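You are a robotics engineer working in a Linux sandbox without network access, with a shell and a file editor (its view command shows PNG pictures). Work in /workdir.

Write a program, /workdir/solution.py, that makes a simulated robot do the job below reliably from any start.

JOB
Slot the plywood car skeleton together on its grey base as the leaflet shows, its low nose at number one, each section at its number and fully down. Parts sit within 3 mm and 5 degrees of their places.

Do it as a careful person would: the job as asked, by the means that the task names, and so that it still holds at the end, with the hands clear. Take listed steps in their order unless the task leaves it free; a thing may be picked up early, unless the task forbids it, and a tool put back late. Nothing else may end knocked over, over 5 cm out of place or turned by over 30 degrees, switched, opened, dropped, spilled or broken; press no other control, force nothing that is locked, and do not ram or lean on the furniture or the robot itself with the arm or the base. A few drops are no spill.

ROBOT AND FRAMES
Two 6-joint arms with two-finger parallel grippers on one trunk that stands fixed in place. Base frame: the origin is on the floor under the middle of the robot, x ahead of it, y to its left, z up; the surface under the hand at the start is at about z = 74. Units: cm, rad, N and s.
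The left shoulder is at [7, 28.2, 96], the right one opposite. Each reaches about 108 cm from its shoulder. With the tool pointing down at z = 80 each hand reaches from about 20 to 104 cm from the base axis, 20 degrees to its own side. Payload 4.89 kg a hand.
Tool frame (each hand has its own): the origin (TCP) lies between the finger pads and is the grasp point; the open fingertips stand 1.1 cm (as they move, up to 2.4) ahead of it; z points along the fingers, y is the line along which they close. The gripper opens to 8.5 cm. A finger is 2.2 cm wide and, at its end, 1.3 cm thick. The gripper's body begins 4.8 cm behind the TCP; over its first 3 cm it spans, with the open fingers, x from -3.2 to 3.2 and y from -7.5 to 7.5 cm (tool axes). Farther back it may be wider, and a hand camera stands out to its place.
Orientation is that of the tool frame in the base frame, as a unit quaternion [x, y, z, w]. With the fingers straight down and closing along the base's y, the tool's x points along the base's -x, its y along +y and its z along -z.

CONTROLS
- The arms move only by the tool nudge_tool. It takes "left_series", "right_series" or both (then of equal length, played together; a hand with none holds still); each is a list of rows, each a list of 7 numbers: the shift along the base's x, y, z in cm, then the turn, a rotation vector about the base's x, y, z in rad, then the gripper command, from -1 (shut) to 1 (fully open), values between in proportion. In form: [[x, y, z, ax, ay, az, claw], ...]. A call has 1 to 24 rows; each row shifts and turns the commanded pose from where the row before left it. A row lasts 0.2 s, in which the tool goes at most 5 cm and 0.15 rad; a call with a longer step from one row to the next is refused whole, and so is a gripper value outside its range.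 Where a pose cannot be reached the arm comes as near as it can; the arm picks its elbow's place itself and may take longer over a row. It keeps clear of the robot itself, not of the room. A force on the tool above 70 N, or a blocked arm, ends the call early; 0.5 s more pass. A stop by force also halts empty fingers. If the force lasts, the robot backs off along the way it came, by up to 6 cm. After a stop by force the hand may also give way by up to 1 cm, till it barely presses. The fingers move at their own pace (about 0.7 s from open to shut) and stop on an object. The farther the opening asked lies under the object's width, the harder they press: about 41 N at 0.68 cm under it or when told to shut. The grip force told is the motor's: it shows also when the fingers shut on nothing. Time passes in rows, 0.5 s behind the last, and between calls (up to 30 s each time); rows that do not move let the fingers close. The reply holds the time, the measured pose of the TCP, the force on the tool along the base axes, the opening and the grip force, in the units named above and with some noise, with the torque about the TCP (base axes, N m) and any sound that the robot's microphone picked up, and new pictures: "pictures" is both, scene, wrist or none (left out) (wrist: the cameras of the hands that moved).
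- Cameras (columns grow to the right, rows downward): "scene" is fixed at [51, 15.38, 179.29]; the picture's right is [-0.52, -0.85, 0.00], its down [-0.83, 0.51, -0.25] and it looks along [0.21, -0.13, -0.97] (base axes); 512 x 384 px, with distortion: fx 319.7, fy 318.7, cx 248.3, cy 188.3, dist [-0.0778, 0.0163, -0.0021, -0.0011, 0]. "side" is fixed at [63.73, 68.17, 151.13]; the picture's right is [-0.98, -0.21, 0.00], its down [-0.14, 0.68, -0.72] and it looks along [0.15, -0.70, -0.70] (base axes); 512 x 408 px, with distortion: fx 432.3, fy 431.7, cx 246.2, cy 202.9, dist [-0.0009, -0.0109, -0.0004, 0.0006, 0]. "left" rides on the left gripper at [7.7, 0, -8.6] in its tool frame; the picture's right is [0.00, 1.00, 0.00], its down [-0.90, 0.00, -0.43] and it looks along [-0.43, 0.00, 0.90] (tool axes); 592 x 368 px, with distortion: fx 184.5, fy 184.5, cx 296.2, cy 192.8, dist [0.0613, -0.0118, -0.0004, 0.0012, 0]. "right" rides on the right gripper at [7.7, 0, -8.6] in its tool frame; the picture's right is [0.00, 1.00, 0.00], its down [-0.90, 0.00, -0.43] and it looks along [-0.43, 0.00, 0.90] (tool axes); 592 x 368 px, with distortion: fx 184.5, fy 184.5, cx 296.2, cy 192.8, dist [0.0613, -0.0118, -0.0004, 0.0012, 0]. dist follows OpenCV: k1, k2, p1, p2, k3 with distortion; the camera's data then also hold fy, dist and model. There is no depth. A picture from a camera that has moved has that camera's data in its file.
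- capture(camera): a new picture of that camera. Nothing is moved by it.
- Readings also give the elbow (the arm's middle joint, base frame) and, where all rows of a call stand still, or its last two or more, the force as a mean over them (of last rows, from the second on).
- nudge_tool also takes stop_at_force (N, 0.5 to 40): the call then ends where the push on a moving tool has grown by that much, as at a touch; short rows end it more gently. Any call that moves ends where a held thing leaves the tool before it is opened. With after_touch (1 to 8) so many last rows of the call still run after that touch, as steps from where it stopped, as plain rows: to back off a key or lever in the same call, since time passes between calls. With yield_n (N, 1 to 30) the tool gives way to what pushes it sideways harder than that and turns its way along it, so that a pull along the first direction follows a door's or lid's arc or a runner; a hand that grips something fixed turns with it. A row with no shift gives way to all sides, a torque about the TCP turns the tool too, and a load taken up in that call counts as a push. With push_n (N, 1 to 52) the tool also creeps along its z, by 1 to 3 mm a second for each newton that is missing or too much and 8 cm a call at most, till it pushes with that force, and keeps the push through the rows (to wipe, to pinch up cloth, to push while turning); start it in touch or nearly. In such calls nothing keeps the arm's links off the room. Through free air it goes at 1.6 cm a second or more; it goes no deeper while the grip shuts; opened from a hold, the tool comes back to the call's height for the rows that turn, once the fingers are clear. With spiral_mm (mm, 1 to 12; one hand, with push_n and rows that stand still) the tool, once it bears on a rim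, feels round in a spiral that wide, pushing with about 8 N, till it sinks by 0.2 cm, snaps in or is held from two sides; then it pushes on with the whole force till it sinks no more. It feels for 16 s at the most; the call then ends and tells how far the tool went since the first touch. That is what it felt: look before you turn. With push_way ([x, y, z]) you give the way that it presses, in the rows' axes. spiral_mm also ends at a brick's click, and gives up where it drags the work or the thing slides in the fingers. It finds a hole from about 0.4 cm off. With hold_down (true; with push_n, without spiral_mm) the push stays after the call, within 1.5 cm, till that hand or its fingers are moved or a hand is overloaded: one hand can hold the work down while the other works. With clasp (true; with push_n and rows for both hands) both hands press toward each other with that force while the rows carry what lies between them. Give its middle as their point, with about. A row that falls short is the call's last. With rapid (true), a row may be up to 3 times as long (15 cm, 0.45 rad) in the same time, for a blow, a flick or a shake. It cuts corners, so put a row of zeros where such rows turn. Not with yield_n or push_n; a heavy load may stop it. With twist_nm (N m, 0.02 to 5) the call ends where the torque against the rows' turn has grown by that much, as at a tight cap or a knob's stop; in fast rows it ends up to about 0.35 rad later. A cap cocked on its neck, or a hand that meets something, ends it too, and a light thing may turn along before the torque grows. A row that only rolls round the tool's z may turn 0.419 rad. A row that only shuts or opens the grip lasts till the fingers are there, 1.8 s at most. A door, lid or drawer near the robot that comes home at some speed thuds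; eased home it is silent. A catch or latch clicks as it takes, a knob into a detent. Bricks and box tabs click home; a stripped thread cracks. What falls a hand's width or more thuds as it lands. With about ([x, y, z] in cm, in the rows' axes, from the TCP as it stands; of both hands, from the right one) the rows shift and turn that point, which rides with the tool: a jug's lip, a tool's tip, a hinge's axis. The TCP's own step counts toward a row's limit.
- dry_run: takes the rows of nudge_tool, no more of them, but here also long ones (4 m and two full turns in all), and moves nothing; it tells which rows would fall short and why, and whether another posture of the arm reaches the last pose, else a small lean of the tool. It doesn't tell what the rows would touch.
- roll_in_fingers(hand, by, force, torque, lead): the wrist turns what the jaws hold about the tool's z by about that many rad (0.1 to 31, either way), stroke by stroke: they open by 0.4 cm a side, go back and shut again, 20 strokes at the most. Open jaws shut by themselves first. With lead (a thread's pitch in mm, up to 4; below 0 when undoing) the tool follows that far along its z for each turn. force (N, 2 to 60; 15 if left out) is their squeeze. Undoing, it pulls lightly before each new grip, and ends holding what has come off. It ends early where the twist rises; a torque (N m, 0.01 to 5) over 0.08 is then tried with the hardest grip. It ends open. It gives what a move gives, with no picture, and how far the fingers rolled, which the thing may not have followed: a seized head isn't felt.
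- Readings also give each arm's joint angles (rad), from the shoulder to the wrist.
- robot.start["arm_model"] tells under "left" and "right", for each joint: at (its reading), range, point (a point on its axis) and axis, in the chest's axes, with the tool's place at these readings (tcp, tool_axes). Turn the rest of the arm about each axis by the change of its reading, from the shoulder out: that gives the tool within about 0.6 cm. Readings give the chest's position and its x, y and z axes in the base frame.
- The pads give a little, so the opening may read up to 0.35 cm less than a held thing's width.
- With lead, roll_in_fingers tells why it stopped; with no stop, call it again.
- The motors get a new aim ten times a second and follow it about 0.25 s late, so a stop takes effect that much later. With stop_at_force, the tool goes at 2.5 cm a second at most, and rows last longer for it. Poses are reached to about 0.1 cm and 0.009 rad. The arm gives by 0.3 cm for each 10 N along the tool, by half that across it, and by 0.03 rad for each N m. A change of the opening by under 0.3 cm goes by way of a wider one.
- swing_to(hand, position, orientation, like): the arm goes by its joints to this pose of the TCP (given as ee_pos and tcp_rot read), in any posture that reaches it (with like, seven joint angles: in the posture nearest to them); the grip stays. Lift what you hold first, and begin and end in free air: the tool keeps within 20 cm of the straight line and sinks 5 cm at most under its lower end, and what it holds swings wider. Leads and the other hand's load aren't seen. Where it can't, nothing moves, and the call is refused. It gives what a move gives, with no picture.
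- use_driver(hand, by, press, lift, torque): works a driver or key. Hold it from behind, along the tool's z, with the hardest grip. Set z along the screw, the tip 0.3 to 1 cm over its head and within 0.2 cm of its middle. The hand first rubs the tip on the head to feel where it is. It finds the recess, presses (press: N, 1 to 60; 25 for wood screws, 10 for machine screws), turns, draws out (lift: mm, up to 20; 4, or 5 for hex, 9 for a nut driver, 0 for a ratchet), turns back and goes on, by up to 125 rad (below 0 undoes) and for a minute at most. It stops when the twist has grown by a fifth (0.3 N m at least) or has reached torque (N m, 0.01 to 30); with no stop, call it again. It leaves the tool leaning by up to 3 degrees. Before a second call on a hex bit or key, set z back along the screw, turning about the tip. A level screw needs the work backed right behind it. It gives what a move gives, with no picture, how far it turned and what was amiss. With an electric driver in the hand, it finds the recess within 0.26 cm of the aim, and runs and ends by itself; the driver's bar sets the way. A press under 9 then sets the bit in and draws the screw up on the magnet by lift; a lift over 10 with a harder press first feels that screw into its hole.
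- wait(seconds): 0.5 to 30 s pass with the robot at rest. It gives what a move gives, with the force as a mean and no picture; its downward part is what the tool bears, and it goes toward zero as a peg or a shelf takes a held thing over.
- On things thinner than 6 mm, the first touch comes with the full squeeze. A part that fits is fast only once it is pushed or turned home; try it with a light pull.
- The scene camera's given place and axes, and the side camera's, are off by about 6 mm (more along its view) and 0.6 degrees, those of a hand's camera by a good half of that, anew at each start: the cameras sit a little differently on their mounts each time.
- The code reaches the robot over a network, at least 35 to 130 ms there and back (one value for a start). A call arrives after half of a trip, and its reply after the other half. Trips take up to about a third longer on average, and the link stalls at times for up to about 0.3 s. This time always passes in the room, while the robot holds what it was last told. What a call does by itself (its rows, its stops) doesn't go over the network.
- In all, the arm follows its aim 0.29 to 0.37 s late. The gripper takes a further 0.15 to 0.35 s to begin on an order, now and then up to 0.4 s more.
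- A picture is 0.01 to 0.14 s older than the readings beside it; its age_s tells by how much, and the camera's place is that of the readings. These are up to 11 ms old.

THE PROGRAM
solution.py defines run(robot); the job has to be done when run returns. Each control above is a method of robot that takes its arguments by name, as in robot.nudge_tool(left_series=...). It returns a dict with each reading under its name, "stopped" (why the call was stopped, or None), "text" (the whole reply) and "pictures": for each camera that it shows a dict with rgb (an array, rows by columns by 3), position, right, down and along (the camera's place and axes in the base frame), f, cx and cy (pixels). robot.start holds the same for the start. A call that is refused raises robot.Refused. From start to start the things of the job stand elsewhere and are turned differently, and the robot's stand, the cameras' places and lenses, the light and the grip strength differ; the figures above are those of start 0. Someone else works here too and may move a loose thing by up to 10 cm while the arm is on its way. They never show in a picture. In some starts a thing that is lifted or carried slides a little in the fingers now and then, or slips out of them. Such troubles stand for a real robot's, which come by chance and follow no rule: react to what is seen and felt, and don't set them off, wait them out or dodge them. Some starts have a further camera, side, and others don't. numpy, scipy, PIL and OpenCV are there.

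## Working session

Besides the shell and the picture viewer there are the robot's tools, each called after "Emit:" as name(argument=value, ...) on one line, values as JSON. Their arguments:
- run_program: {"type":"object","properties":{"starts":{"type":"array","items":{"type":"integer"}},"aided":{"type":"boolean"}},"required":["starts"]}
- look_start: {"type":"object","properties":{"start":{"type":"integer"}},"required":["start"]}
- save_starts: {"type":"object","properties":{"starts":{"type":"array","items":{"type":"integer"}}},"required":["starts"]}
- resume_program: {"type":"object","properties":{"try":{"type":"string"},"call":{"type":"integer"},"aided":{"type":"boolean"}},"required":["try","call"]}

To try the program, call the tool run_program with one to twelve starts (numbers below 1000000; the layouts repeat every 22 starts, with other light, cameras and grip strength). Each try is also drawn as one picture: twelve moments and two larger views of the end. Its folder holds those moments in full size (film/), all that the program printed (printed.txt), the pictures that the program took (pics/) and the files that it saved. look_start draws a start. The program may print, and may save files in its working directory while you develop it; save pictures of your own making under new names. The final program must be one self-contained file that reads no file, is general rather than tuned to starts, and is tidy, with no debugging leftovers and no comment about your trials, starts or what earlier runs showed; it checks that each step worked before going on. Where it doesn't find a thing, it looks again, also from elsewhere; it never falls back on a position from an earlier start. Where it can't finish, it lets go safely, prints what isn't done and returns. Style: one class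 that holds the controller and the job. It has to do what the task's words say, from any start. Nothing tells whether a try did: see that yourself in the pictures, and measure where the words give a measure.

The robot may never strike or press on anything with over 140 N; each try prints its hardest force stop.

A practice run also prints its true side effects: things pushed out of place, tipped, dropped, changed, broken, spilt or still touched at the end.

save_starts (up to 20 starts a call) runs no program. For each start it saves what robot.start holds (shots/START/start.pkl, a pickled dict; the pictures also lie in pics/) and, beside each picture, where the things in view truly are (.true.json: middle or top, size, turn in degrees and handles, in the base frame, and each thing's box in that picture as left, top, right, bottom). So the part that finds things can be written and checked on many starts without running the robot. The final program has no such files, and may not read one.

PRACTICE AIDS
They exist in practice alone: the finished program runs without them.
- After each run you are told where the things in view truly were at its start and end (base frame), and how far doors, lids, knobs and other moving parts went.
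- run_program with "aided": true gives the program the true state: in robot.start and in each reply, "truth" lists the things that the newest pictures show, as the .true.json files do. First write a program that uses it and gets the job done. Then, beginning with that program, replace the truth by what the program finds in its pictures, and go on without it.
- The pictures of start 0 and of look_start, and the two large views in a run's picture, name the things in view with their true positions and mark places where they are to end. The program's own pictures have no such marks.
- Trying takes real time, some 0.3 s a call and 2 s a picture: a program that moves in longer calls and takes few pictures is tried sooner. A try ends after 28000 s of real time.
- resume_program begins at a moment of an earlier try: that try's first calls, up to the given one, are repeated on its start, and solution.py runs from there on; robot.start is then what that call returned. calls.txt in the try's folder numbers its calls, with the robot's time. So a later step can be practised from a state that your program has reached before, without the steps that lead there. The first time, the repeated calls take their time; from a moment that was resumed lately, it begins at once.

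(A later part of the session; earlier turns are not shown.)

Emit:
run_program(starts=[30,31,33,35,36,37,39,40,41,45,47,48])

```text
start 30: the program ran to its end; ended at 889 s after 429 calls; force stops 0; side effects: none; picture: runs/022_start30/film.png
truly, at the start (base frame, cm): wooden wheel disc middle [60.0, -32.6, 76.7], turned -78.0 degrees; wooden wheel disc middle [79.3, -33.7, 77.5], turned -4.0 degrees; wooden wheel disc middle [102.3, -24.8, 74.7], turned -106.0 degrees; wooden wheel disc middle [90.1, 1.2, 77.5], turned -92.0 degrees; plywood side profile middle [87.1, -4.5, 80.7], turned -90.0 degrees; plywood side profile middle [92.6, -4.5, 80.7], turned -90.0 degrees; plywood section middle [69.7, 24.5, 77.6], turned -90.0 degrees; plywood section middle [79.1, 24.5, 78.1], turned -90.0 degrees; plywood section middle [93.2, 24.5, 79.4], turned -90.0 degrees; plywood section middle [83.8, 24.5, 80.1], turned -90.0 degrees; plywood section middle [88.5, 24.5, 79.9], turned -90.0 degrees; plywood section middle [74.4, 24.5, 79.5], turned -90.0 degrees; plywood section middle [65.0, 24.5, 78.7], turned -90.0 degrees; grey skeleton base middle [72.0, -4.5, 76.7], turned -90.0 degrees; skeleton project board middle [79.1, -1.0, 75.7], turned -90.0 degrees
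truly, at the end (base frame, cm): wooden wheel disc middle [66.6, 5.9, 78.7], turned -90.0 degrees; wooden wheel disc middle [79.4, -15.0, 78.7], turned 90.0 degrees; wooden wheel disc middle [66.6, -15.1, 78.7], turned 90.0 degrees; wooden wheel disc middle [79.4, 6.0, 78.7], turned 90.0 degrees; plywood side profile middle [76.0, -4.5, 81.9], turned -90.0 degrees; plywood side profile middle [70.0, -4.5, 81.9], turned -90.0 degrees; plywood section middle [73.0, 8.1, 80.0], turned -180.0 degrees; plywood section middle [72.9, 3.9, 80.5], turned 180.0 degrees; plywood section middle [72.9, -0.3, 81.8], turned -180.0 degrees; plywood section middle [72.9, -4.5, 82.5], turned 180.0 degrees; plywood section middle [72.9, -8.7, 82.3], turned -180.0 degrees; plywood section middle [72.9, -12.9, 81.9], turned -180.0 degrees; plywood section middle [73.0, -17.1, 81.1], turned -180.0 degrees
calls | 429 | time | 889.3 | place_plate ('it does not sit in its place') | place_plate ('it does not sit in its place')

start 31: the program ran to its end; ended at 1028 s after 492 calls; force stops 0; side effects: none; picture: runs/022_start31/film.png
truly, at the start (base frame, cm): wooden wheel disc middle [62.6, -23.4, 77.5], turned -26.0 degrees; wooden wheel disc middle [78.2, -23.0, 77.5], turned 178.0 degrees; wooden wheel disc middle [80.9, -36.4, 76.7], turned -43.0 degrees; wooden wheel disc middle [97.5, -17.4, 76.7], turned -78.0 degrees; plywood side profile middle [87.1, 0.5, 80.7], turned -90.0 degrees; plywood side profile middle [92.6, 0.5, 80.7], turned -90.0 degrees; plywood section middle [69.7, 29.5, 77.6], turned -90.0 degrees; plywood section middle [79.1, 29.5, 78.1], turned -90.0 degrees; plywood section middle [93.2, 29.5, 79.4], turned -90.0 degrees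; plywood section middle [83.8, 29.5, 80.1], turned -90.0 degrees; plywood section middle [88.5, 29.5, 79.9], turned -90.0 degrees; plywood section middle [74.4, 29.5, 79.5], turned -90.0 degrees; plywood section middle [65.0, 29.5, 78.7], turned -90.0 degrees; grey skeleton base middle [72.0, 0.5, 76.7], turned -90.0 degrees; skeleton project board middle [79.1, 4.0, 75.7], turned -90.0 degrees
truly, at the end (base frame, cm): wooden wheel disc middle [66.5, -10.0, 78.7], turned 90.0 degrees; wooden wheel disc middle [79.4, -10.0, 78.7], turned -90.0 degrees; wooden wheel disc middle [79.3, 11.0, 78.7], turned -90.0 degrees; wooden wheel disc middle [66.5, 11.0, 78.7], turned -90.0 degrees; plywood side profile middle [75.9, 0.4, 81.9], turned -90.0 degrees; plywood side profile middle [69.9, 0.4, 81.9], turned -90.0 degrees; plywood section middle [72.9, 13.0, 80.0], turned 180.0 degrees; plywood section middle [72.9, 8.8, 80.5], turned -180.0 degrees; plywood section middle [72.9, 4.6, 81.8], turned -180.0 degrees; plywood section middle [72.9, 0.4, 82.5], turned -180.0 degrees; plywood section middle [72.9, -3.8, 82.3], turned -180.0 degrees; plywood section middle [72.9, -8.0, 81.9], turned -180.0 degrees; plywood section middle [73.0, -12.2, 81.1], turned -180.0 degrees
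calls | 492 | time | 1027.7 | place_wheel ('it slipped out of the fingers') | place_plate ('it slipped out of the fingers') | place_plate ('it does not sit in its place')

start 33: the program ran to its end; ended at 831 s after 434 calls; force stops 0; side effects: none; picture: runs/022_start33/film.png
truly, at the start (base frame, cm): wooden wheel disc middle [94.1, -33.6, 77.5], turned 3.0 degrees; wooden wheel disc middle [66.7, -31.0, 77.5], turned 12.0 degrees; wooden wheel disc middle [79.2, -35.5, 77.5], turned -109.0 degrees; wooden wheel disc middle [96.1, -17.7, 77.5], turned 76.0 degrees; plywood side profile middle [87.1, -9.5, 80.7], turned -90.0 degrees; plywood side profile middle [92.6, -9.5, 80.7], turned -90.0 degrees; plywood section middle [69.7, 19.5, 77.6], turned -90.0 degrees; plywood section middle [79.1, 19.5, 78.1], turned -90.0 degrees; plywood section middle [93.2, 19.5, 79.4], turned -90.0 degrees; plywood section middle [83.8, 19.5, 80.1], turned -90.0 degrees; plywood section middle [88.5, 19.5, 79.9], turned -90.0 degrees; plywood section middle [74.4, 19.5, 79.5], turned -90.0 degrees; plywood section middle [65.0, 19.5, 78.7], turned -90.0 degrees; grey skeleton base middle [72.0, -9.5, 76.7], turned -90.0 degrees
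truly, at the end (base frame, cm): wooden wheel disc middle [66.6, 1.0, 78.7], turned -90.0 degrees; wooden wheel disc middle [79.4, 1.1, 78.7], turned 90.0 degrees; wooden wheel disc middle [79.4, -20.0, 78.7], turned -90.0 degrees; wooden wheel disc middle [66.6, -19.9, 78.7], turned -90.0 degrees; plywood side profile middle [76.0, -9.4, 81.9], turned -90.0 degrees; plywood side profile middle [70.0, -9.4, 81.9], turned -90.0 degrees; plywood section middle [72.9, 3.2, 80.0], turned -180.0 degrees; plywood section middle [72.9, -1.0, 80.5], turned 180.0 degrees; plywood section middle [72.9, -5.2, 81.8], turned -180.0 degrees; plywood section middle [72.9, -9.4, 82.5], turned -180.0 degrees; plywood section middle [73.0, -13.6, 82.3], turned -180.0 degrees; plywood section middle [73.0, -17.8, 81.9], turned -180.0 degrees; plywood section middle [73.0, -22.0, 81.1], turned -180.0 degrees
calls | 434 | time | 830.6 | place_wheel ('it did not go down') | place_wheel ('it does not sit in its pocket')

start 35: the program ran to its end; ended at 729 s after 379 calls; force stops 0; side effects: none; picture: runs/022_start35/film.png
truly, at the start (base frame, cm): wooden wheel disc middle [69.2, -21.1, 77.5], turned -16.0 degrees; wooden wheel disc middle [93.2, -34.6, 76.7], turned -142.0 degrees; wooden wheel disc middle [84.0, -35.3, 76.7], turned -96.0 degrees; wooden wheel disc middle [80.1, -28.5, 77.5], turned 68.0 degrees; plywood side profile middle [87.1, 0.5, 80.7], turned -90.0 degrees; plywood side profile middle [92.6, 0.5, 80.7], turned -90.0 degrees; plywood section middle [69.7, 29.5, 77.6], turned -90.0 degrees; plywood section middle [79.1, 29.5, 78.1], turned -90.0 degrees; plywood section middle [93.2, 29.5, 79.4], turned -90.0 degrees;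 plywood section middle [83.8, 29.5, 80.1], turned -90.0 degrees; plywood section middle [88.5, 29.5, 79.9], turned -90.0 degrees; plywood section middle [74.4, 29.5, 79.5], turned -90.0 degrees; plywood section middle [65.0, 29.5, 78.7], turned -90.0 degrees; grey skeleton base middle [72.0, 0.5, 76.7], turned -90.0 degrees; skeleton project board middle [79.1, 4.0, 75.7], turned -90.0 degrees
truly, at the end (base frame, cm): wooden wheel disc middle [79.4, 10.9, 78.7], turned -90.0 degrees; wooden wheel disc middle [66.6, -10.1, 78.7], turned -90.0 degrees; wooden wheel disc middle [66.6, 11.1, 78.7], turned 90.0 degrees; wooden wheel disc middle [79.4, -9.9, 78.7], turned -90.0 degrees; plywood side profile middle [75.9, 0.5, 81.9], turned -90.0 degrees; plywood side profile middle [69.9, 0.5, 81.9], turned -90.0 degrees; plywood section middle [72.9, 13.1, 80.0], turned 180.0 degrees; plywood section middle [72.9, 8.9, 80.5], turned 180.0 degrees; plywood section middle [72.9, 4.7, 81.8], turned 180.0 degrees; plywood section middle [72.9, 0.5, 82.5], turned 180.0 degrees; plywood section middle [72.9, -3.7, 82.3], turned 180.0 degrees; plywood section middle [72.9, -7.9, 81.9], turned 180.0 degrees; plywood section middle [73.0, -12.1, 81.1], turned 180.0 degrees
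calls | 379 | time | 729.1

start 36: the program ran to its end; ended at 716 s after 380 calls; force stops 0; side effects: none; picture: runs/022_start36/film.png
truly, at the start (base frame, cm): wooden wheel disc middle [70.2, -43.3, 76.7], turned 55.0 degrees; wooden wheel disc middle [102.6, -22.2, 76.7], turned 40.0 degrees; wooden wheel disc middle [59.8, -13.3, 76.7], turned -88.0 degrees; wooden wheel disc middle [103.0, -32.1, 76.7], turned 5.0 degrees; plywood side profile middle [87.1, -9.5, 80.7], turned -90.0 degrees; plywood side profile middle [92.6, -9.5, 80.7], turned -90.0 degrees; plywood section middle [69.7, 19.5, 77.6], turned -90.0 degrees; plywood section middle [79.1, 19.5, 78.1], turned -90.0 degrees; plywood section middle [93.2, 19.5, 79.4], turned -90.0 degrees; plywood section middle [83.8, 19.5, 80.1], turned -90.0 degrees; plywood section middle [88.5, 19.5, 79.9], turned -90.0 degrees; plywood section middle [74.4, 19.5, 79.5], turned -90.0 degrees; plywood section middle [65.0, 19.5, 78.7], turned -90.0 degrees; grey skeleton base middle [72.0, -9.5, 76.7], turned -90.0 degrees; skeleton project board middle [79.1, -6.0, 75.7], turned -90.0 degrees
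truly, at the end (base frame, cm): wooden wheel disc middle [79.4, -20.0, 78.7], turned -90.0 degrees; wooden wheel disc middle [66.5, -20.0, 78.7], turned 90.0 degrees; wooden wheel disc middle [79.4, 1.0, 78.7], turned -90.0 degrees; wooden wheel disc middle [66.6, 0.9, 78.7], turned -90.0 degrees; plywood side profile middle [76.0, -9.6, 81.9], turned -90.0 degrees; plywood side profile middle [70.0, -9.6, 81.9], turned -90.0 degrees; plywood section middle [73.0, 3.0, 80.0], turned -180.0 degrees; plywood section middle [73.0, -1.2, 80.5], turned -180.0 degrees; plywood section middle [73.0, -5.4, 81.8], turned -180.0 degrees; plywood section middle [73.0, -9.6, 82.5], turned -180.0 degrees; plywood section middle [73.0, -13.8, 82.3], turned -180.0 degrees; plywood section middle [73.0, -18.0, 81.9], turned -180.0 degrees; plywood section middle [73.0, -22.2, 81.1], turned -180.0 degrees
calls | 380 | time | 716.4

start 37: the program ran to its end; ended at 1525 s after 712 calls; force stops 0; side effects: none; picture: runs/022_start37/film.png
truly, at the start (base frame, cm): wooden wheel disc middle [81.6, -38.4, 77.5], turned 113.0 degrees; wooden wheel disc middle [63.4, -45.9, 76.7], turned -38.0 degrees; wooden wheel disc middle [98.3, -45.4, 76.7], turned 43.0 degrees; wooden wheel disc middle [72.2, -45.0, 76.7], turned -130.0 degrees; plywood side profile middle [87.1, -9.5, 80.7], turned -90.0 degrees; plywood side profile middle [92.6, -9.5, 80.7], turned -90.0 degrees; plywood section middle [69.7, 19.5, 77.6], turned -90.0 degrees; plywood section middle [79.1, 19.5, 78.1], turned -90.0 degrees; plywood section middle [93.2, 19.5, 79.4], turned -90.0 degrees; plywood section middle [83.8, 19.5, 80.1], turned -90.0 degrees; plywood section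 middle [88.5, 19.5, 79.9], turned -90.0 degrees; plywood section middle [74.4, 19.5, 79.5], turned -90.0 degrees; plywood section middle [65.0, 19.5, 78.7], turned -90.0 degrees; grey skeleton base middle [72.0, -9.5, 76.7], turned -90.0 degrees; skeleton project board middle [79.1, -6.0, 75.7], turned -90.0 degrees
truly, at the end (base frame, cm): wooden wheel disc middle [79.4, -20.0, 78.7], turned -90.0 degrees; wooden wheel disc middle [66.7, 1.1, 78.7], turned -90.0 degrees; wooden wheel disc middle [66.6, -20.0, 78.7], turned 90.0 degrees; wooden wheel disc middle [79.5, 1.0, 78.7], turned -90.0 degrees; plywood side profile middle [76.0, -9.6, 81.9], turned -90.0 degrees; plywood side profile middle [70.0, -9.6, 81.9], turned -90.0 degrees; plywood section middle [73.0, 3.0, 80.0], turned -180.0 degrees; plywood section middle [73.0, -1.2, 80.5], turned 180.0 degrees; plywood section middle [73.0, -5.4, 81.8], turned 180.0 degrees; plywood section middle [73.0, -9.5, 82.5], turned 180.0 degrees; plywood section middle [73.0, -13.8, 82.3], turned 180.0 degrees; plywood section middle [73.0, -18.0, 81.9], turned -180.0 degrees; plywood section middle [73.0, -22.2, 81.1], turned -180.0 degrees
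calls | 712 | time | 1524.5 | place_plate ('it slipped out of the fingers') | place_plate ('the fingers did not close on it') | place_plate ('the fingers did not close on it') | place_plate ('the fingers did not close on it') | place_plate ('the fingers did not close on it') | place_plate ('the fingers did not close on it') | place_plate ('the fingers did not close on it') | place_plate ('it slipped out of the fingers')

start 39: the program ran to its end; ended at 818 s after 403 calls; force stops 0; side effects: none; picture: runs/022_start39/film.png
truly, at the start (base frame, cm): wooden wheel disc middle [98.2, -29.5, 76.7], turned 116.0 degrees; wooden wheel disc middle [72.4, -40.7, 76.7], turned 0.0 degrees; wooden wheel disc middle [95.3, -39.0, 76.7], turned 100.0 degrees; wooden wheel disc middle [89.0, -40.7, 76.7], turned 120.0 degrees; plywood side profile middle [87.1, -4.5, 80.7], turned -90.0 degrees; plywood side profile middle [92.6, -4.5, 80.7], turned -90.0 degrees; plywood section middle [69.7, 24.5, 77.6], turned -90.0 degrees; plywood section middle [79.1, 24.5, 78.1], turned -90.0 degrees; plywood section middle [93.2, 24.5, 79.4], turned -90.0 degrees; plywood section middle [83.8, 24.5, 80.1], turned -90.0 degrees; plywood section middle [88.5, 24.5, 79.9], turned -90.0 degrees; plywood section middle [74.4, 24.5, 79.5], turned -90.0 degrees; plywood section middle [65.0, 24.5, 78.7], turned -90.0 degrees; grey skeleton base middle [72.0, -4.5, 76.7], turned -90.0 degrees
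truly, at the end (base frame, cm): wooden wheel disc middle [79.4, -15.1, 78.7], turned -90.0 degrees; wooden wheel disc middle [79.4, 6.0, 78.7], turned 90.0 degrees; wooden wheel disc middle [66.6, -15.1, 78.7], turned 90.0 degrees; wooden wheel disc middle [66.5, 6.0, 78.7], turned 90.0 degrees; plywood side profile middle [76.0, -4.5, 81.9], turned -90.0 degrees; plywood side profile middle [70.0, -4.5, 81.9], turned -90.0 degrees; plywood section middle [72.9, 8.0, 80.0], turned 180.0 degrees; plywood section middle [72.9, 3.8, 80.5], turned 180.0 degrees; plywood section middle [72.9, -0.4, 81.8], turned 180.0 degrees; plywood section middle [73.0, -4.6, 82.5], turned 180.0 degrees; plywood section middle [73.0, -8.8, 82.3], turned -180.0 degrees; plywood section middle [73.0, -13.0, 81.9], turned -180.0 degrees; plywood section middle [73.0, -17.1, 81.1], turned 180.0 degrees
calls | 403 | time | 818.3

start 40: the program ran to its end; ended at 815 s after 427 calls; force stops 0; side effects: none; picture: runs/022_start40/film.png
truly, at the start (base frame, cm): wooden wheel disc middle [83.8, -8.5, 77.5], turned 84.0 degrees; wooden wheel disc middle [66.2, -29.3, 76.7], turned 134.0 degrees; wooden wheel disc middle [84.0, -15.1, 77.5], turned 7.0 degrees; wooden wheel disc middle [97.5, 9.6, 76.7], turned -98.0 degrees; plywood side profile middle [87.1, 5.5, 80.7], turned -90.0 degrees; plywood side profile middle [92.6, 5.5, 80.7], turned -90.0 degrees; plywood section middle [69.7, 34.5, 77.6], turned -90.0 degrees; plywood section middle [79.1, 34.5, 78.1], turned -90.0 degrees; plywood section middle [93.2, 34.5, 79.4], turned -90.0 degrees; plywood section middle [83.8, 34.5, 80.1], turned -90.0 degrees; plywood section middle [88.5, 34.5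, 79.9], turned -90.0 degrees; plywood section middle [74.4, 34.5, 79.5], turned -90.0 degrees; plywood section middle [65.0, 34.5, 78.7], turned -90.0 degrees; grey skeleton base middle [72.0, 5.5, 76.7], turned -90.0 degrees; skeleton project board middle [79.1, 9.0, 75.7], turned -90.0 degrees
truly, at the end (base frame, cm): wooden wheel disc middle [79.4, 15.9, 78.7], turned -90.0 degrees; wooden wheel disc middle [66.7, 15.9, 78.7], turned 90.0 degrees; wooden wheel disc middle [79.4, -5.0, 78.7], turned 90.0 degrees; wooden wheel disc middle [66.6, -5.1, 78.7], turned -90.0 degrees; plywood side profile middle [76.0, 5.4, 81.9], turned -90.0 degrees; plywood side profile middle [70.0, 5.5, 81.9], turned -90.0 degrees; plywood section middle [73.0, 18.1, 80.0], turned -180.0 degrees; plywood section middle [73.0, 13.9, 80.5], turned -180.0 degrees; plywood section middle [73.0, 9.7, 81.8], turned -180.0 degrees; plywood section middle [73.0, 5.5, 82.5], turned 180.0 degrees; plywood section middle [73.0, 1.2, 82.3], turned 180.0 degrees; plywood section middle [73.0, -2.9, 81.9], turned 180.0 degrees; plywood section middle [73.0, -7.1, 81.1], turned 180.0 degrees
calls | 427 | time | 814.5 | place_plate ('it does not sit in its place')

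start 41: the program ran to its end; ended at 1020 s after 476 calls; force stops 0; side effects: bk wheel2 on the floor; picture: runs/022_start41/film.png
truly, at the start (base frame, cm): wooden wheel disc middle [64.2, -34.8, 76.7], turned 16.0 degrees; wooden wheel disc middle [72.7, -28.9, 77.5], turned 89.0 degrees; wooden wheel disc middle [101.1, -28.0, 76.7], turned -86.0 degrees; wooden wheel disc middle [82.6, -34.3, 76.7], turned 26.0 degrees; plywood side profile middle [87.1, 0.5, 80.7], turned -90.0 degrees; plywood side profile middle [92.6, 0.5, 80.7], turned -90.0 degrees; plywood section middle [69.7, 29.5, 77.6], turned -90.0 degrees; plywood section middle [79.1, 29.5, 78.1], turned -90.0 degrees; plywood section middle [93.2, 29.5, 79.4], turned -90.0 degrees; plywood section middle [83.8, 29.5, 80.1], turned -90.0 degrees; plywood section middle [88.5, 29.5, 79.9], turned -90.0 degrees; plywood section middle [74.4, 29.5, 79.5], turned -90.0 degrees; plywood section middle [65.0, 29.5, 78.7], turned -90.0 degrees; grey skeleton base middle [72.0, 0.5, 76.7], turned -90.0 degrees
truly, at the end (base frame, cm): wooden wheel disc middle [79.3, 11.1, 78.7], turned -90.0 degrees; wooden wheel disc middle [66.5, 11.1, 78.7], turned 90.0 degrees; wooden wheel disc middle [81.3, -14.7, 0.7], turned -81.0 degrees; wooden wheel disc middle [79.3, -9.9, 78.7], turned -90.0 degrees; plywood side profile middle [75.9, 0.5, 81.9], turned -90.0 degrees; plywood side profile middle [69.9, 0.5, 81.9], turned -90.0 degrees; plywood section middle [69.7, 29.5, 77.6], turned -90.0 degrees; plywood section middle [79.1, 29.5, 78.1], turned -90.0 degrees; plywood section middle [93.2, 29.5, 79.4], turned -90.0 degrees; plywood section middle [83.8, 29.5, 80.1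], turned -90.0 degrees; plywood section middle [88.5, 29.5, 79.9], turned -90.0 degrees; plywood section middle [74.4, 29.5, 79.5], turned -90.0 degrees; plywood section middle [65.0, 29.5, 78.7], turned -90.0 degrees
Not done: the near rear wheel is not in place. Last try: no wheel was found within reach.
Not done: section 1 is not in place.
Not done: section 2 is not in place.
Not done: section 3 is not in place.
Not done: section 4 is not in place.
Not done: section 5 is not in place.
Not done: section 6 is not in place.
Not done: section 7 is not in place.
calls | 476 | time | 1019.6 | place_plate ('it does not sit in its place') | place_plate ('it slipped out of the fingers') | place_wheel ('it slipped out of the fingers') | place_wheel ('no wheel was found within reach') | place_wheel ('no wheel was found within reach') | place_wheel ('no wheel was found within reach') | place_wheel ('no wheel was found within reach') | place_wheel ('no wheel was found within reach') | place_wheel ('no wheel was found within reach') | place_wheel ('no wheel was found within reach')

start 45: the program ran to its end; ended at 1204 s after 555 calls; force stops 0; side effects: none; picture: runs/022_start45/film.png
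truly, at the start (base frame, cm): wooden wheel disc middle [94.8, -41.1, 76.7], turned 28.0 degrees; wooden wheel disc middle [79.7, -40.7, 76.7], turned -114.0 degrees; wooden wheel disc middle [100.1, -33.2, 77.5], turned 75.0 degrees; wooden wheel disc middle [80.2, -27.0, 77.5], turned 161.0 degrees; plywood side profile middle [92.1, -4.5, 80.7], turned -90.0 degrees; plywood side profile middle [97.6, -4.5, 80.7], turned -90.0 degrees; plywood section middle [74.7, 24.5, 77.6], turned -90.0 degrees; plywood section middle [84.1, 24.5, 78.1], turned -90.0 degrees; plywood section middle [98.2, 24.5, 79.4], turned -90.0 degrees; plywood section middle [88.8, 24.5, 80.1], turned -90.0 degrees; plywood section middle [93.5, 24.5, 79.9], turned -90.0 degrees; plywood section middle [79.4, 24.5, 79.5], turned -90.0 degrees; plywood section middle [70.0, 24.5, 78.7], turned -90.0 degrees; grey skeleton base middle [77.0, -4.5, 76.7], turned -90.0 degrees
truly, at the end (base frame, cm): wooden wheel disc middle [71.6, 5.9, 78.7], turned 90.0 degrees; wooden wheel disc middle [84.3, 5.9, 78.7], turned -90.0 degrees; wooden wheel disc middle [84.3, -15.0, 78.7], turned -90.0 degrees; wooden wheel disc middle [81.9, -24.2, 77.3], turned -167.0 degrees; plywood side profile middle [81.0, -4.6, 81.9], turned -90.0 degrees; plywood side profile middle [75.0, -4.6, 81.9], turned -90.0 degrees; plywood section middle [74.7, 24.5, 77.6], turned -90.0 degrees; plywood section middle [84.1, 24.5, 78.1], turned -90.0 degrees; plywood section middle [98.2, 24.5, 79.4], turned -90.0 degrees; plywood section middle [88.8, 24.5, 80.1], turned -90.0 degrees; plywood section middle [93.5, 24.5, 79.9], turned -90.0 degrees; plywood section middle [79.4, 24.5, 79.5], turned -90.0 degrees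; plywood section middle [70.0, 24.5, 78.7], turned -90.0 degrees
Not done: the near rear wheel is not in place. Last try: no wheel was found within reach.
Not done: section 1 is not in place.
Not done: section 2 is not in place.
Not done: section 3 is not in place.
Not done: section 4 is not in place.
Not done: section 5 is not in place.
Not done: section 6 is not in place.
Not done: section 7 is not in place.
calls | 555 | time | 1203.5 | place_plate ('it was not where it had been') | place_plate ('it does not sit in its place') | place_wheel ('it slipped out of the fingers') | place_wheel ('it slipped out of the fingers') | place_wheel ('no wheel was found within reach') | place_wheel ('no wheel was found within reach') | place_wheel ('no wheel was found within reach') | place_wheel ('no wheel was found within reach') | place_wheel ('no wheel was found within reach') | place_wheel ('no wheel was found within reach')

start 47: the program ran to its end; ended at 811 s after 421 calls; force stops 0; side effects: none; picture: runs/022_start47/film.png
truly, at the start (base frame, cm): wooden wheel disc middle [64.4, -44.8, 76.7], turned 24.0 degrees; wooden wheel disc middle [94.3, -33.0, 77.5], turned -99.0 degrees; wooden wheel disc middle [100.5, -11.3, 76.7], turned -120.0 degrees; wooden wheel disc middle [78.0, -32.2, 77.5], turned -151.0 degrees; plywood side profile middle [87.1, -9.5, 80.7], turned -90.0 degrees; plywood side profile middle [92.6, -9.5, 80.7], turned -90.0 degrees; plywood section middle [69.7, 19.5, 77.6], turned -90.0 degrees; plywood section middle [79.1, 19.5, 78.1], turned -90.0 degrees; plywood section middle [93.2, 19.5, 79.4], turned -90.0 degrees; plywood section middle [83.8, 19.5, 80.1], turned -90.0 degrees; plywood section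 middle [88.5, 19.5, 79.9], turned -90.0 degrees; plywood section middle [74.4, 19.5, 79.5], turned -90.0 degrees; plywood section middle [65.0, 19.5, 78.7], turned -90.0 degrees; grey skeleton base middle [72.0, -9.5, 76.7], turned -90.0 degrees; skeleton project board middle [79.1, -6.0, 75.7], turned -90.0 degrees
truly, at the end (base frame, cm): wooden wheel disc middle [79.4, 0.9, 78.7], turned 90.0 degrees; wooden wheel disc middle [79.4, -20.1, 78.7], turned -90.0 degrees; wooden wheel disc middle [66.6, -20.1, 78.7], turned -90.0 degrees; wooden wheel disc middle [66.6, 0.9, 78.7], turned -90.0 degrees; plywood side profile middle [76.0, -9.5, 81.9], turned -90.0 degrees; plywood side profile middle [70.0, -9.5, 81.9], turned -90.0 degrees; plywood section middle [73.0, 3.1, 80.0], turned -180.0 degrees; plywood section middle [73.0, -1.1, 80.5], turned -180.0 degrees; plywood section middle [73.0, -5.3, 81.8], turned -180.0 degrees; plywood section middle [73.0, -9.5, 82.5], turned -180.0 degrees; plywood section middle [73.0, -13.7, 82.3], turned -180.0 degrees; plywood section middle [73.0, -17.9, 81.9], turned -180.0 degrees; plywood section middle [73.0, -22.1, 81.1], turned -180.0 degrees
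calls | 421 | time | 810.9 | place_wheel ('it slipped out of the fingers')

start 48: the program ran to its end; ended at 1098 s after 506 calls; force stops 0; side effects: none; picture: runs/022_start48/film.png
truly, at the start (base frame, cm): wooden wheel disc middle [88.7, -17.2, 77.5], turned -45.0 degrees; wooden wheel disc middle [95.5, -18.6, 77.5], turned -139.0 degrees; wooden wheel disc middle [73.7, -24.8, 76.7], turned -156.0 degrees; wooden wheel disc middle [72.9, -12.4, 77.5], turned 13.0 degrees; plywood side profile middle [87.1, 10.5, 80.7], turned -90.0 degrees; plywood side profile middle [92.6, 10.5, 80.7], turned -90.0 degrees; plywood section middle [69.7, 39.5, 77.6], turned -90.0 degrees; plywood section middle [79.1, 39.5, 78.1], turned -90.0 degrees; plywood section middle [93.2, 39.5, 79.4], turned -90.0 degrees; plywood section middle [83.8, 39.5, 80.1], turned -90.0 degrees; plywood section middle [88.5, 39.5, 79.9], turned -90.0 degrees; plywood section middle [74.4, 39.5, 79.5], turned -90.0 degrees; plywood section middle [65.0, 39.5, 78.7], turned -90.0 degrees; grey skeleton base middle [72.0, 10.5, 76.7], turned -90.0 degrees; skeleton project board middle [79.1, 14.0, 75.7], turned -90.0 degrees
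truly, at the end (base frame, cm): wooden wheel disc middle [66.5, 20.9, 78.7], turned -91.0 degrees; wooden wheel disc middle [79.3, 0.0, 78.7], turned -90.0 degrees; wooden wheel disc middle [66.6, -0.1, 78.7], turned -90.0 degrees; wooden wheel disc middle [79.4, 21.0, 78.7], turned -91.0 degrees; plywood side profile middle [76.0, 10.5, 81.9], turned -90.0 degrees; plywood side profile middle [70.0, 10.4, 81.9], turned -90.0 degrees; plywood section middle [73.0, 23.1, 80.0], turned -180.0 degrees; plywood section middle [73.0, 18.8, 80.5], turned -180.0 degrees; plywood section middle [73.0, 14.7, 81.8], turned -179.0 degrees; plywood section middle [87.0, 9.2, 75.6], turned -77.0 degrees; plywood section middle [88.5, 39.5, 79.9], turned -90.0 degrees; plywood section middle [74.4, 39.5, 79.5], turned -90.0 degrees; plywood section middle [65.0, 39.5, 78.7], turned -90.0 degrees
Not done: section 4 is not in place. Last try: the fingers cannot get at it.
Not done: section 5 is not in place.
Not done: section 6 is not in place.
Not done: section 7 is not in place.
calls | 506 | time | 1097.5 | place_wheel ('it slipped out of the fingers') | place_plate ('it slipped out of the fingers') | place_plate ('the fingers cannot get at it') | place_plate ('the fingers cannot get at it') | place_plate ('the fingers cannot get at it') | place_plate ('the fingers cannot get at it') | place_plate ('the fingers cannot get at it') | place_plate ('the fingers cannot get at it') | place_plate ('the fingers cannot get at it')
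```

```bash
cd /workdir; for s in 31 37 41 45 47 48; do echo "=== $s"; grep -n -B5 "!! place.*slipped" runs/022_start$s/log.txt | grep -v "seconds\|!!" | sed -E 's/; the commanded pose.*//; s/T\[[^]]*\]//; s/\{.stop_at_force.: ([0-9]+)\}/s\1/' | cut -c1-200; done
```

```text
=== 31
182-#113 t217 L n6 d[ 0.02  0.02 -2.84] r0.000 g7.2 s5 -> [ -9.36 -23.8    2.58] F[-0.3, 0.3, -0.5]  o7.21 0.0N
183-#114 t219 L n1 d[0. 0. 0.] r0.000 g0.0  -> [ -9.36 -23.8    2.58] F[-0.05, 0.0, 0.18]  o5.37 32.4N
184-#115 t221 L n6 d[0.  0.  2.8] r0.000 g0.0 s15 -> [ -9.34 -23.79   5.36] F[0.2, -0.1, -0.6]  o5.37 32.7N
185-#116 t225 L n21 d[10.25  5.78 12.15] r2.024 g0.0  -> [ -4.07 -20.73  17.64] F[-0.5, -0.7, 0.5]  o0.01 26.4N heard: thud stopped in row 15 (left hand): the held thing left the tool
--
556-#370 t746 L n6 d[-0.13 -0.06 -2.9 ] r0.000 g1.1 s5 -> [ 2.34 29.05  9.11] F[0.2, 0.3, 0.2]  o1.08 0.0N
557-#371 t748 L n1 d[0. 0. 0.] r0.000 g0.0  -> [ 2.36 29.06  9.1 ] F[0.58, 0.0, 0.07]  o0.39 28.9N
558-#372 t750 L n6 d[0.  0.  2.8] r0.000 g0.0 s15 -> [ 2.36 29.06 11.94] F[0.2, -0.1, -0.3]  o0.39 28.9N
559-#373 t753 L n19 d[ -1.34 -37.46  12.16] r1.572 g0.0  -> [ 1.75 11.16 24.07] F[-0.6, 0.9, -1.3]  o0.0 27.6N stopped in row 13 (left hand): the held thing left the tool
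=== 37
72-#41 t77 R n6 d[ 0.06  0.   -2.77] r0.000 g1.1 s5 -> [15.17 -2.07 10.67] F[-0.1, -0.3, -0.2]  o1.1 0.0N
73-#42 t78 R n1 d[0. 0. 0.] r0.000 g0.0  -> [15.17 -2.08 10.67] F[-0.08, 0.11, 0.26]  o0.42 22.6N
74-#43 t80 R n6 d[0.  0.  2.8] r0.000 g0.0 s15 -> [15.15 -2.08 13.51] F[-0.8, -0.1, -0.5]  o0.42 22.7N
75-#44 t82 R n10 d[-11.15   0.01  12.16] r0.010 g0.0  -> [11.54 -2.23 25.36] F[1.0, -0.9, -1.8]  o0.0 19.6N stopped in row 9 (right hand): the held thing left the tool
--
924-#582 t1217 L n6 d[-0.06  0.03 -2.82] r0.000 g1.1 s5 -> [11.76 29.15  9.61] F[-0.2, 0.6, 0.0]  o1.07 0.1N
925-#583 t1219 L n1 d[0. 0. 0.] r0.000 g0.0  -> [11.78 29.16  9.61] F[0.37, 0.12, 0.17]  o0.41 22.0N
926-#584 t1221 L n6 d[0.  0.  2.8] r0.000 g0.0 s15 -> [11.82 29.09 12.33] F[-0.2, -0.7, 0.0]  o0.41 22.4N
927-#585 t1223 L n18 d[-10.65 -29.11  12.28] r1.568 g0.0  -> [ 8.46 19.72 24.68] F[0.5, 0.6, -0.5]  o0.0 21.3N heard: thud stopped in row 11 (left hand): the held thing left the tool
=== 41
166-#100 t197 R n3 d[-0.18 -0.1  -1.26] r0.000 g1.1 s5 -> [ 3.97  1.71 15.36] F[-1.2, -0.2, -0.5]  o1.13 0.0N
167-#101 t199 R n6 d[-0.03 -0.11 -2.88] r0.000 g1.1 s5 -> [ 3.64  1.67 12.34] F[0.2, 0.2, 0.1]  o1.13 0.0N
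168-#102 t200 R n1 d[0. 0. 0.] r0.000 g0.0  -> [ 3.68  1.66 12.33] F[1.12, -0.05, 0.1]  o0.4 25.2N
169-#103 t202 R n6 d[0.  0.  2.8] r0.000 g0.0 s15 -> [ 3.64  1.49 15.2 ] F[-0.9, 0.2, 0.9]  o0.0 23.1N stopped in row 6 (right hand): the held thing left the tool
--
414-#275 t532 R n1 d[0. 0. 0.] r0.000 g0.0  -> [ 29.03 -28.54   1.15] F[-0.16, 0.02, 0.07]  o5.36 28.1N
415-#276 t534 R n6 d[0.  0.  2.8] r0.000 g0.0 s15 -> [ 28.97 -28.45   3.87] F[0.4, 0.6, -0.3]  o5.36 27.7N
416-#277 t539 R n18 d[-34.5   -0.03  13.08] r0.075 g0.0  -> [ -5.51 -28.52  16.85] F[0.6, 0.1, -1.0]  o5.36 27.5N
417-#278 t542 R n9 d[-0.04 18.02  0.1 ] r0.005 g0.0  -> [ -5.53 -10.68  17.08] F[0.1, -0.7, -0.3]  o0.0 22.5N heard: thud, thud, thud stopped in row 9 (right hand): the held thing left the tool
=== 45
381-#218 t440 R n6 d[ 0.14 -0.05 -2.89] r0.000 g7.2 s5 -> [  3.27 -22.5    1.82] F[-0.3, 0.1, 0.3]  o7.22 0.1N
382-#219 t442 R n1 d[0. 0. 0.] r0.000 g0.0  -> [  3.27 -22.51   1.81] F[-0.04, 0.04, -0.02]  o5.38 23.8N
383-#220 t444 R n6 d[0.  0.  2.8] r0.000 g0.0 s15 -> [  3.24 -22.53   4.64] F[0.0, 0.4, -1.8]  o5.38 24.1N
384-#221 t447 R n15 d[ 4.09  0.01 12.11] r1.230 g0.0  -> [  4.59 -22.41  16.75] F[0.0, 0.6, -0.2]  o0.0 19.4N stopped in row 10 (right hand): the held thing left the tool
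--
481-#283 t580 R n1 d[0. 0. 0.] r0.000 g0.0  -> [ 17.57 -36.4    1.83] F[-0.22, 0.04, 0.33]  o5.38 24.1N
482-#284 t582 R n6 d[0.  0.  2.8] r0.000 g0.0 s15 -> [ 17.5  -36.4    4.74] F[0.3, 0.2, 0.2]  o5.38 23.6N
483-#285 t588 R n23 d[-9.94 -0.02 12.84] r2.054 g0.0  -> [  7.69 -36.27  17.64] F[-0.3, 0.0, 0.3]  o5.38 23.1N
484-#286 t590 R n11 d[-0.18 25.77 -0.06] r0.006 g0.0  -> [  7.45 -17.07  17.51] F[-0.2, -2.3, -0.8]  o0.02 19.5N heard: thud stopped in row 10 (right hand): the held thing left the tool
=== 47
217-#145 t267 R n6 d[ 0.07  0.   -2.71] r0.000 g7.2 s5 -> [  6.01 -23.24   2.71] F[0.0, 0.7, 0.5]  o7.21 0.1N
218-#146 t269 R n1 d[0. 0. 0.] r0.000 g0.0  -> [  5.99 -23.2    2.72] F[0.09, 0.1, -0.05]  o5.39 25.7N
219-#147 t271 R n6 d[0.  0.  2.8] r0.000 g0.0 s15 -> [  6.08 -23.11   5.36] F[-0.1, -0.7, 0.0]  o5.39 25.9N
220-#148 t274 R n17 d[ 1.68  0.   12.32] r1.056 g0.0  -> [  6.92 -23.15  17.97] F[-0.6, 1.3, 0.6]  o0.0 20.3N heard: thud stopped in row 12 (right hand): the held thing left the tool
=== 48
210-#137 t261 R n6 d[-0.05 -0.08 -2.81] r0.000 g7.2 s5 -> [  1.75 -35.31   1.85] F[0.4, 0.3, -0.9]  o7.22 0.0N
211-#138 t263 R n1 d[0. 0. 0.] r0.000 g0.0  -> [  1.75 -35.3    1.86] F[-0.07, 0.24, 1.4]  o5.36 37.7N
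212-#139 t265 R n6 d[0.  0.  2.8] r0.000 g0.0 s15 -> [  1.81 -35.25   4.62] F[-0.7, 0.9, 0.0]  o5.36 37.6N
213-#140 t267 R n24 d[ 2.83 -0.1  13.01] r2.566 g0.0  -> [  1.83 -35.46  17.65] F[0.0, 0.1, -0.5]  o0.0 30.5N stopped in row 8 (right hand): the held thing left the tool
--
478-#319 t643 L n6 d[-0.13  0.01 -2.74] r0.000 g1.1 s5 -> [11.87 29.1   9.65] F[-0.4, -0.1, 0.1]  o1.08 0.0N
479-#320 t644 L n1 d[0. 0. 0.] r0.000 g0.0  -> [11.87 29.1   9.65] F[0.08, 0.04, -0.33]  o0.38 33.7N
480-#321 t646 L n6 d[0.  0.  2.8] r0.000 g0.0 s15 -> [11.9  29.05 12.46] F[0.1, 0.0, 0.0]  o0.38 34.3N
481-#322 t650 L n18 d[-10.81 -29.06  12.19] r1.570 g0.0  -> [ 2.58  4.07 24.48] F[0.1, 1.5, -0.6]  o0.01 30.7N stopped in row 18 (left hand): the held thing left the tool
```

```bash
cd /workdir && ls && wc -l src/*.py
```

```text
__pycache__
mk.sh
mkdrop.sh
pics
runs
shots
solution.py
src
start0
w
  139 src/a_geo.py
  222 src/b_see.py
   78 src/c_kit.py
   51 src/collect.py
  109 src/d_wheel.py
  194 src/e_plate.py
  120 src/f_lost.py
  228 src/g_plan.py
  570 src/h_job.py
   97 src/z_dev.py
 1808 total
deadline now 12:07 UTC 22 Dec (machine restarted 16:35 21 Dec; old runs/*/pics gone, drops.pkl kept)
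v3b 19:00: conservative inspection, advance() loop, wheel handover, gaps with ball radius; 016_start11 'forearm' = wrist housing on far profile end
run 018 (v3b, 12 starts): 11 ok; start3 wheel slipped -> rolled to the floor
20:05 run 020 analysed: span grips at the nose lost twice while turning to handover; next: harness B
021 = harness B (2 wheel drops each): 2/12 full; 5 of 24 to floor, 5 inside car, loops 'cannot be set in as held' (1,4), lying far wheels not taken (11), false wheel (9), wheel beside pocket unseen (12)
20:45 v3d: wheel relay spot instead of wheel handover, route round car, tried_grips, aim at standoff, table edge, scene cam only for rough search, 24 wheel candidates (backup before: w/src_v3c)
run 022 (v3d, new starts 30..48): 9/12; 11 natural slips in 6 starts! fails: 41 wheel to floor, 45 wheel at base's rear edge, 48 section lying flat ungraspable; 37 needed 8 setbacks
```

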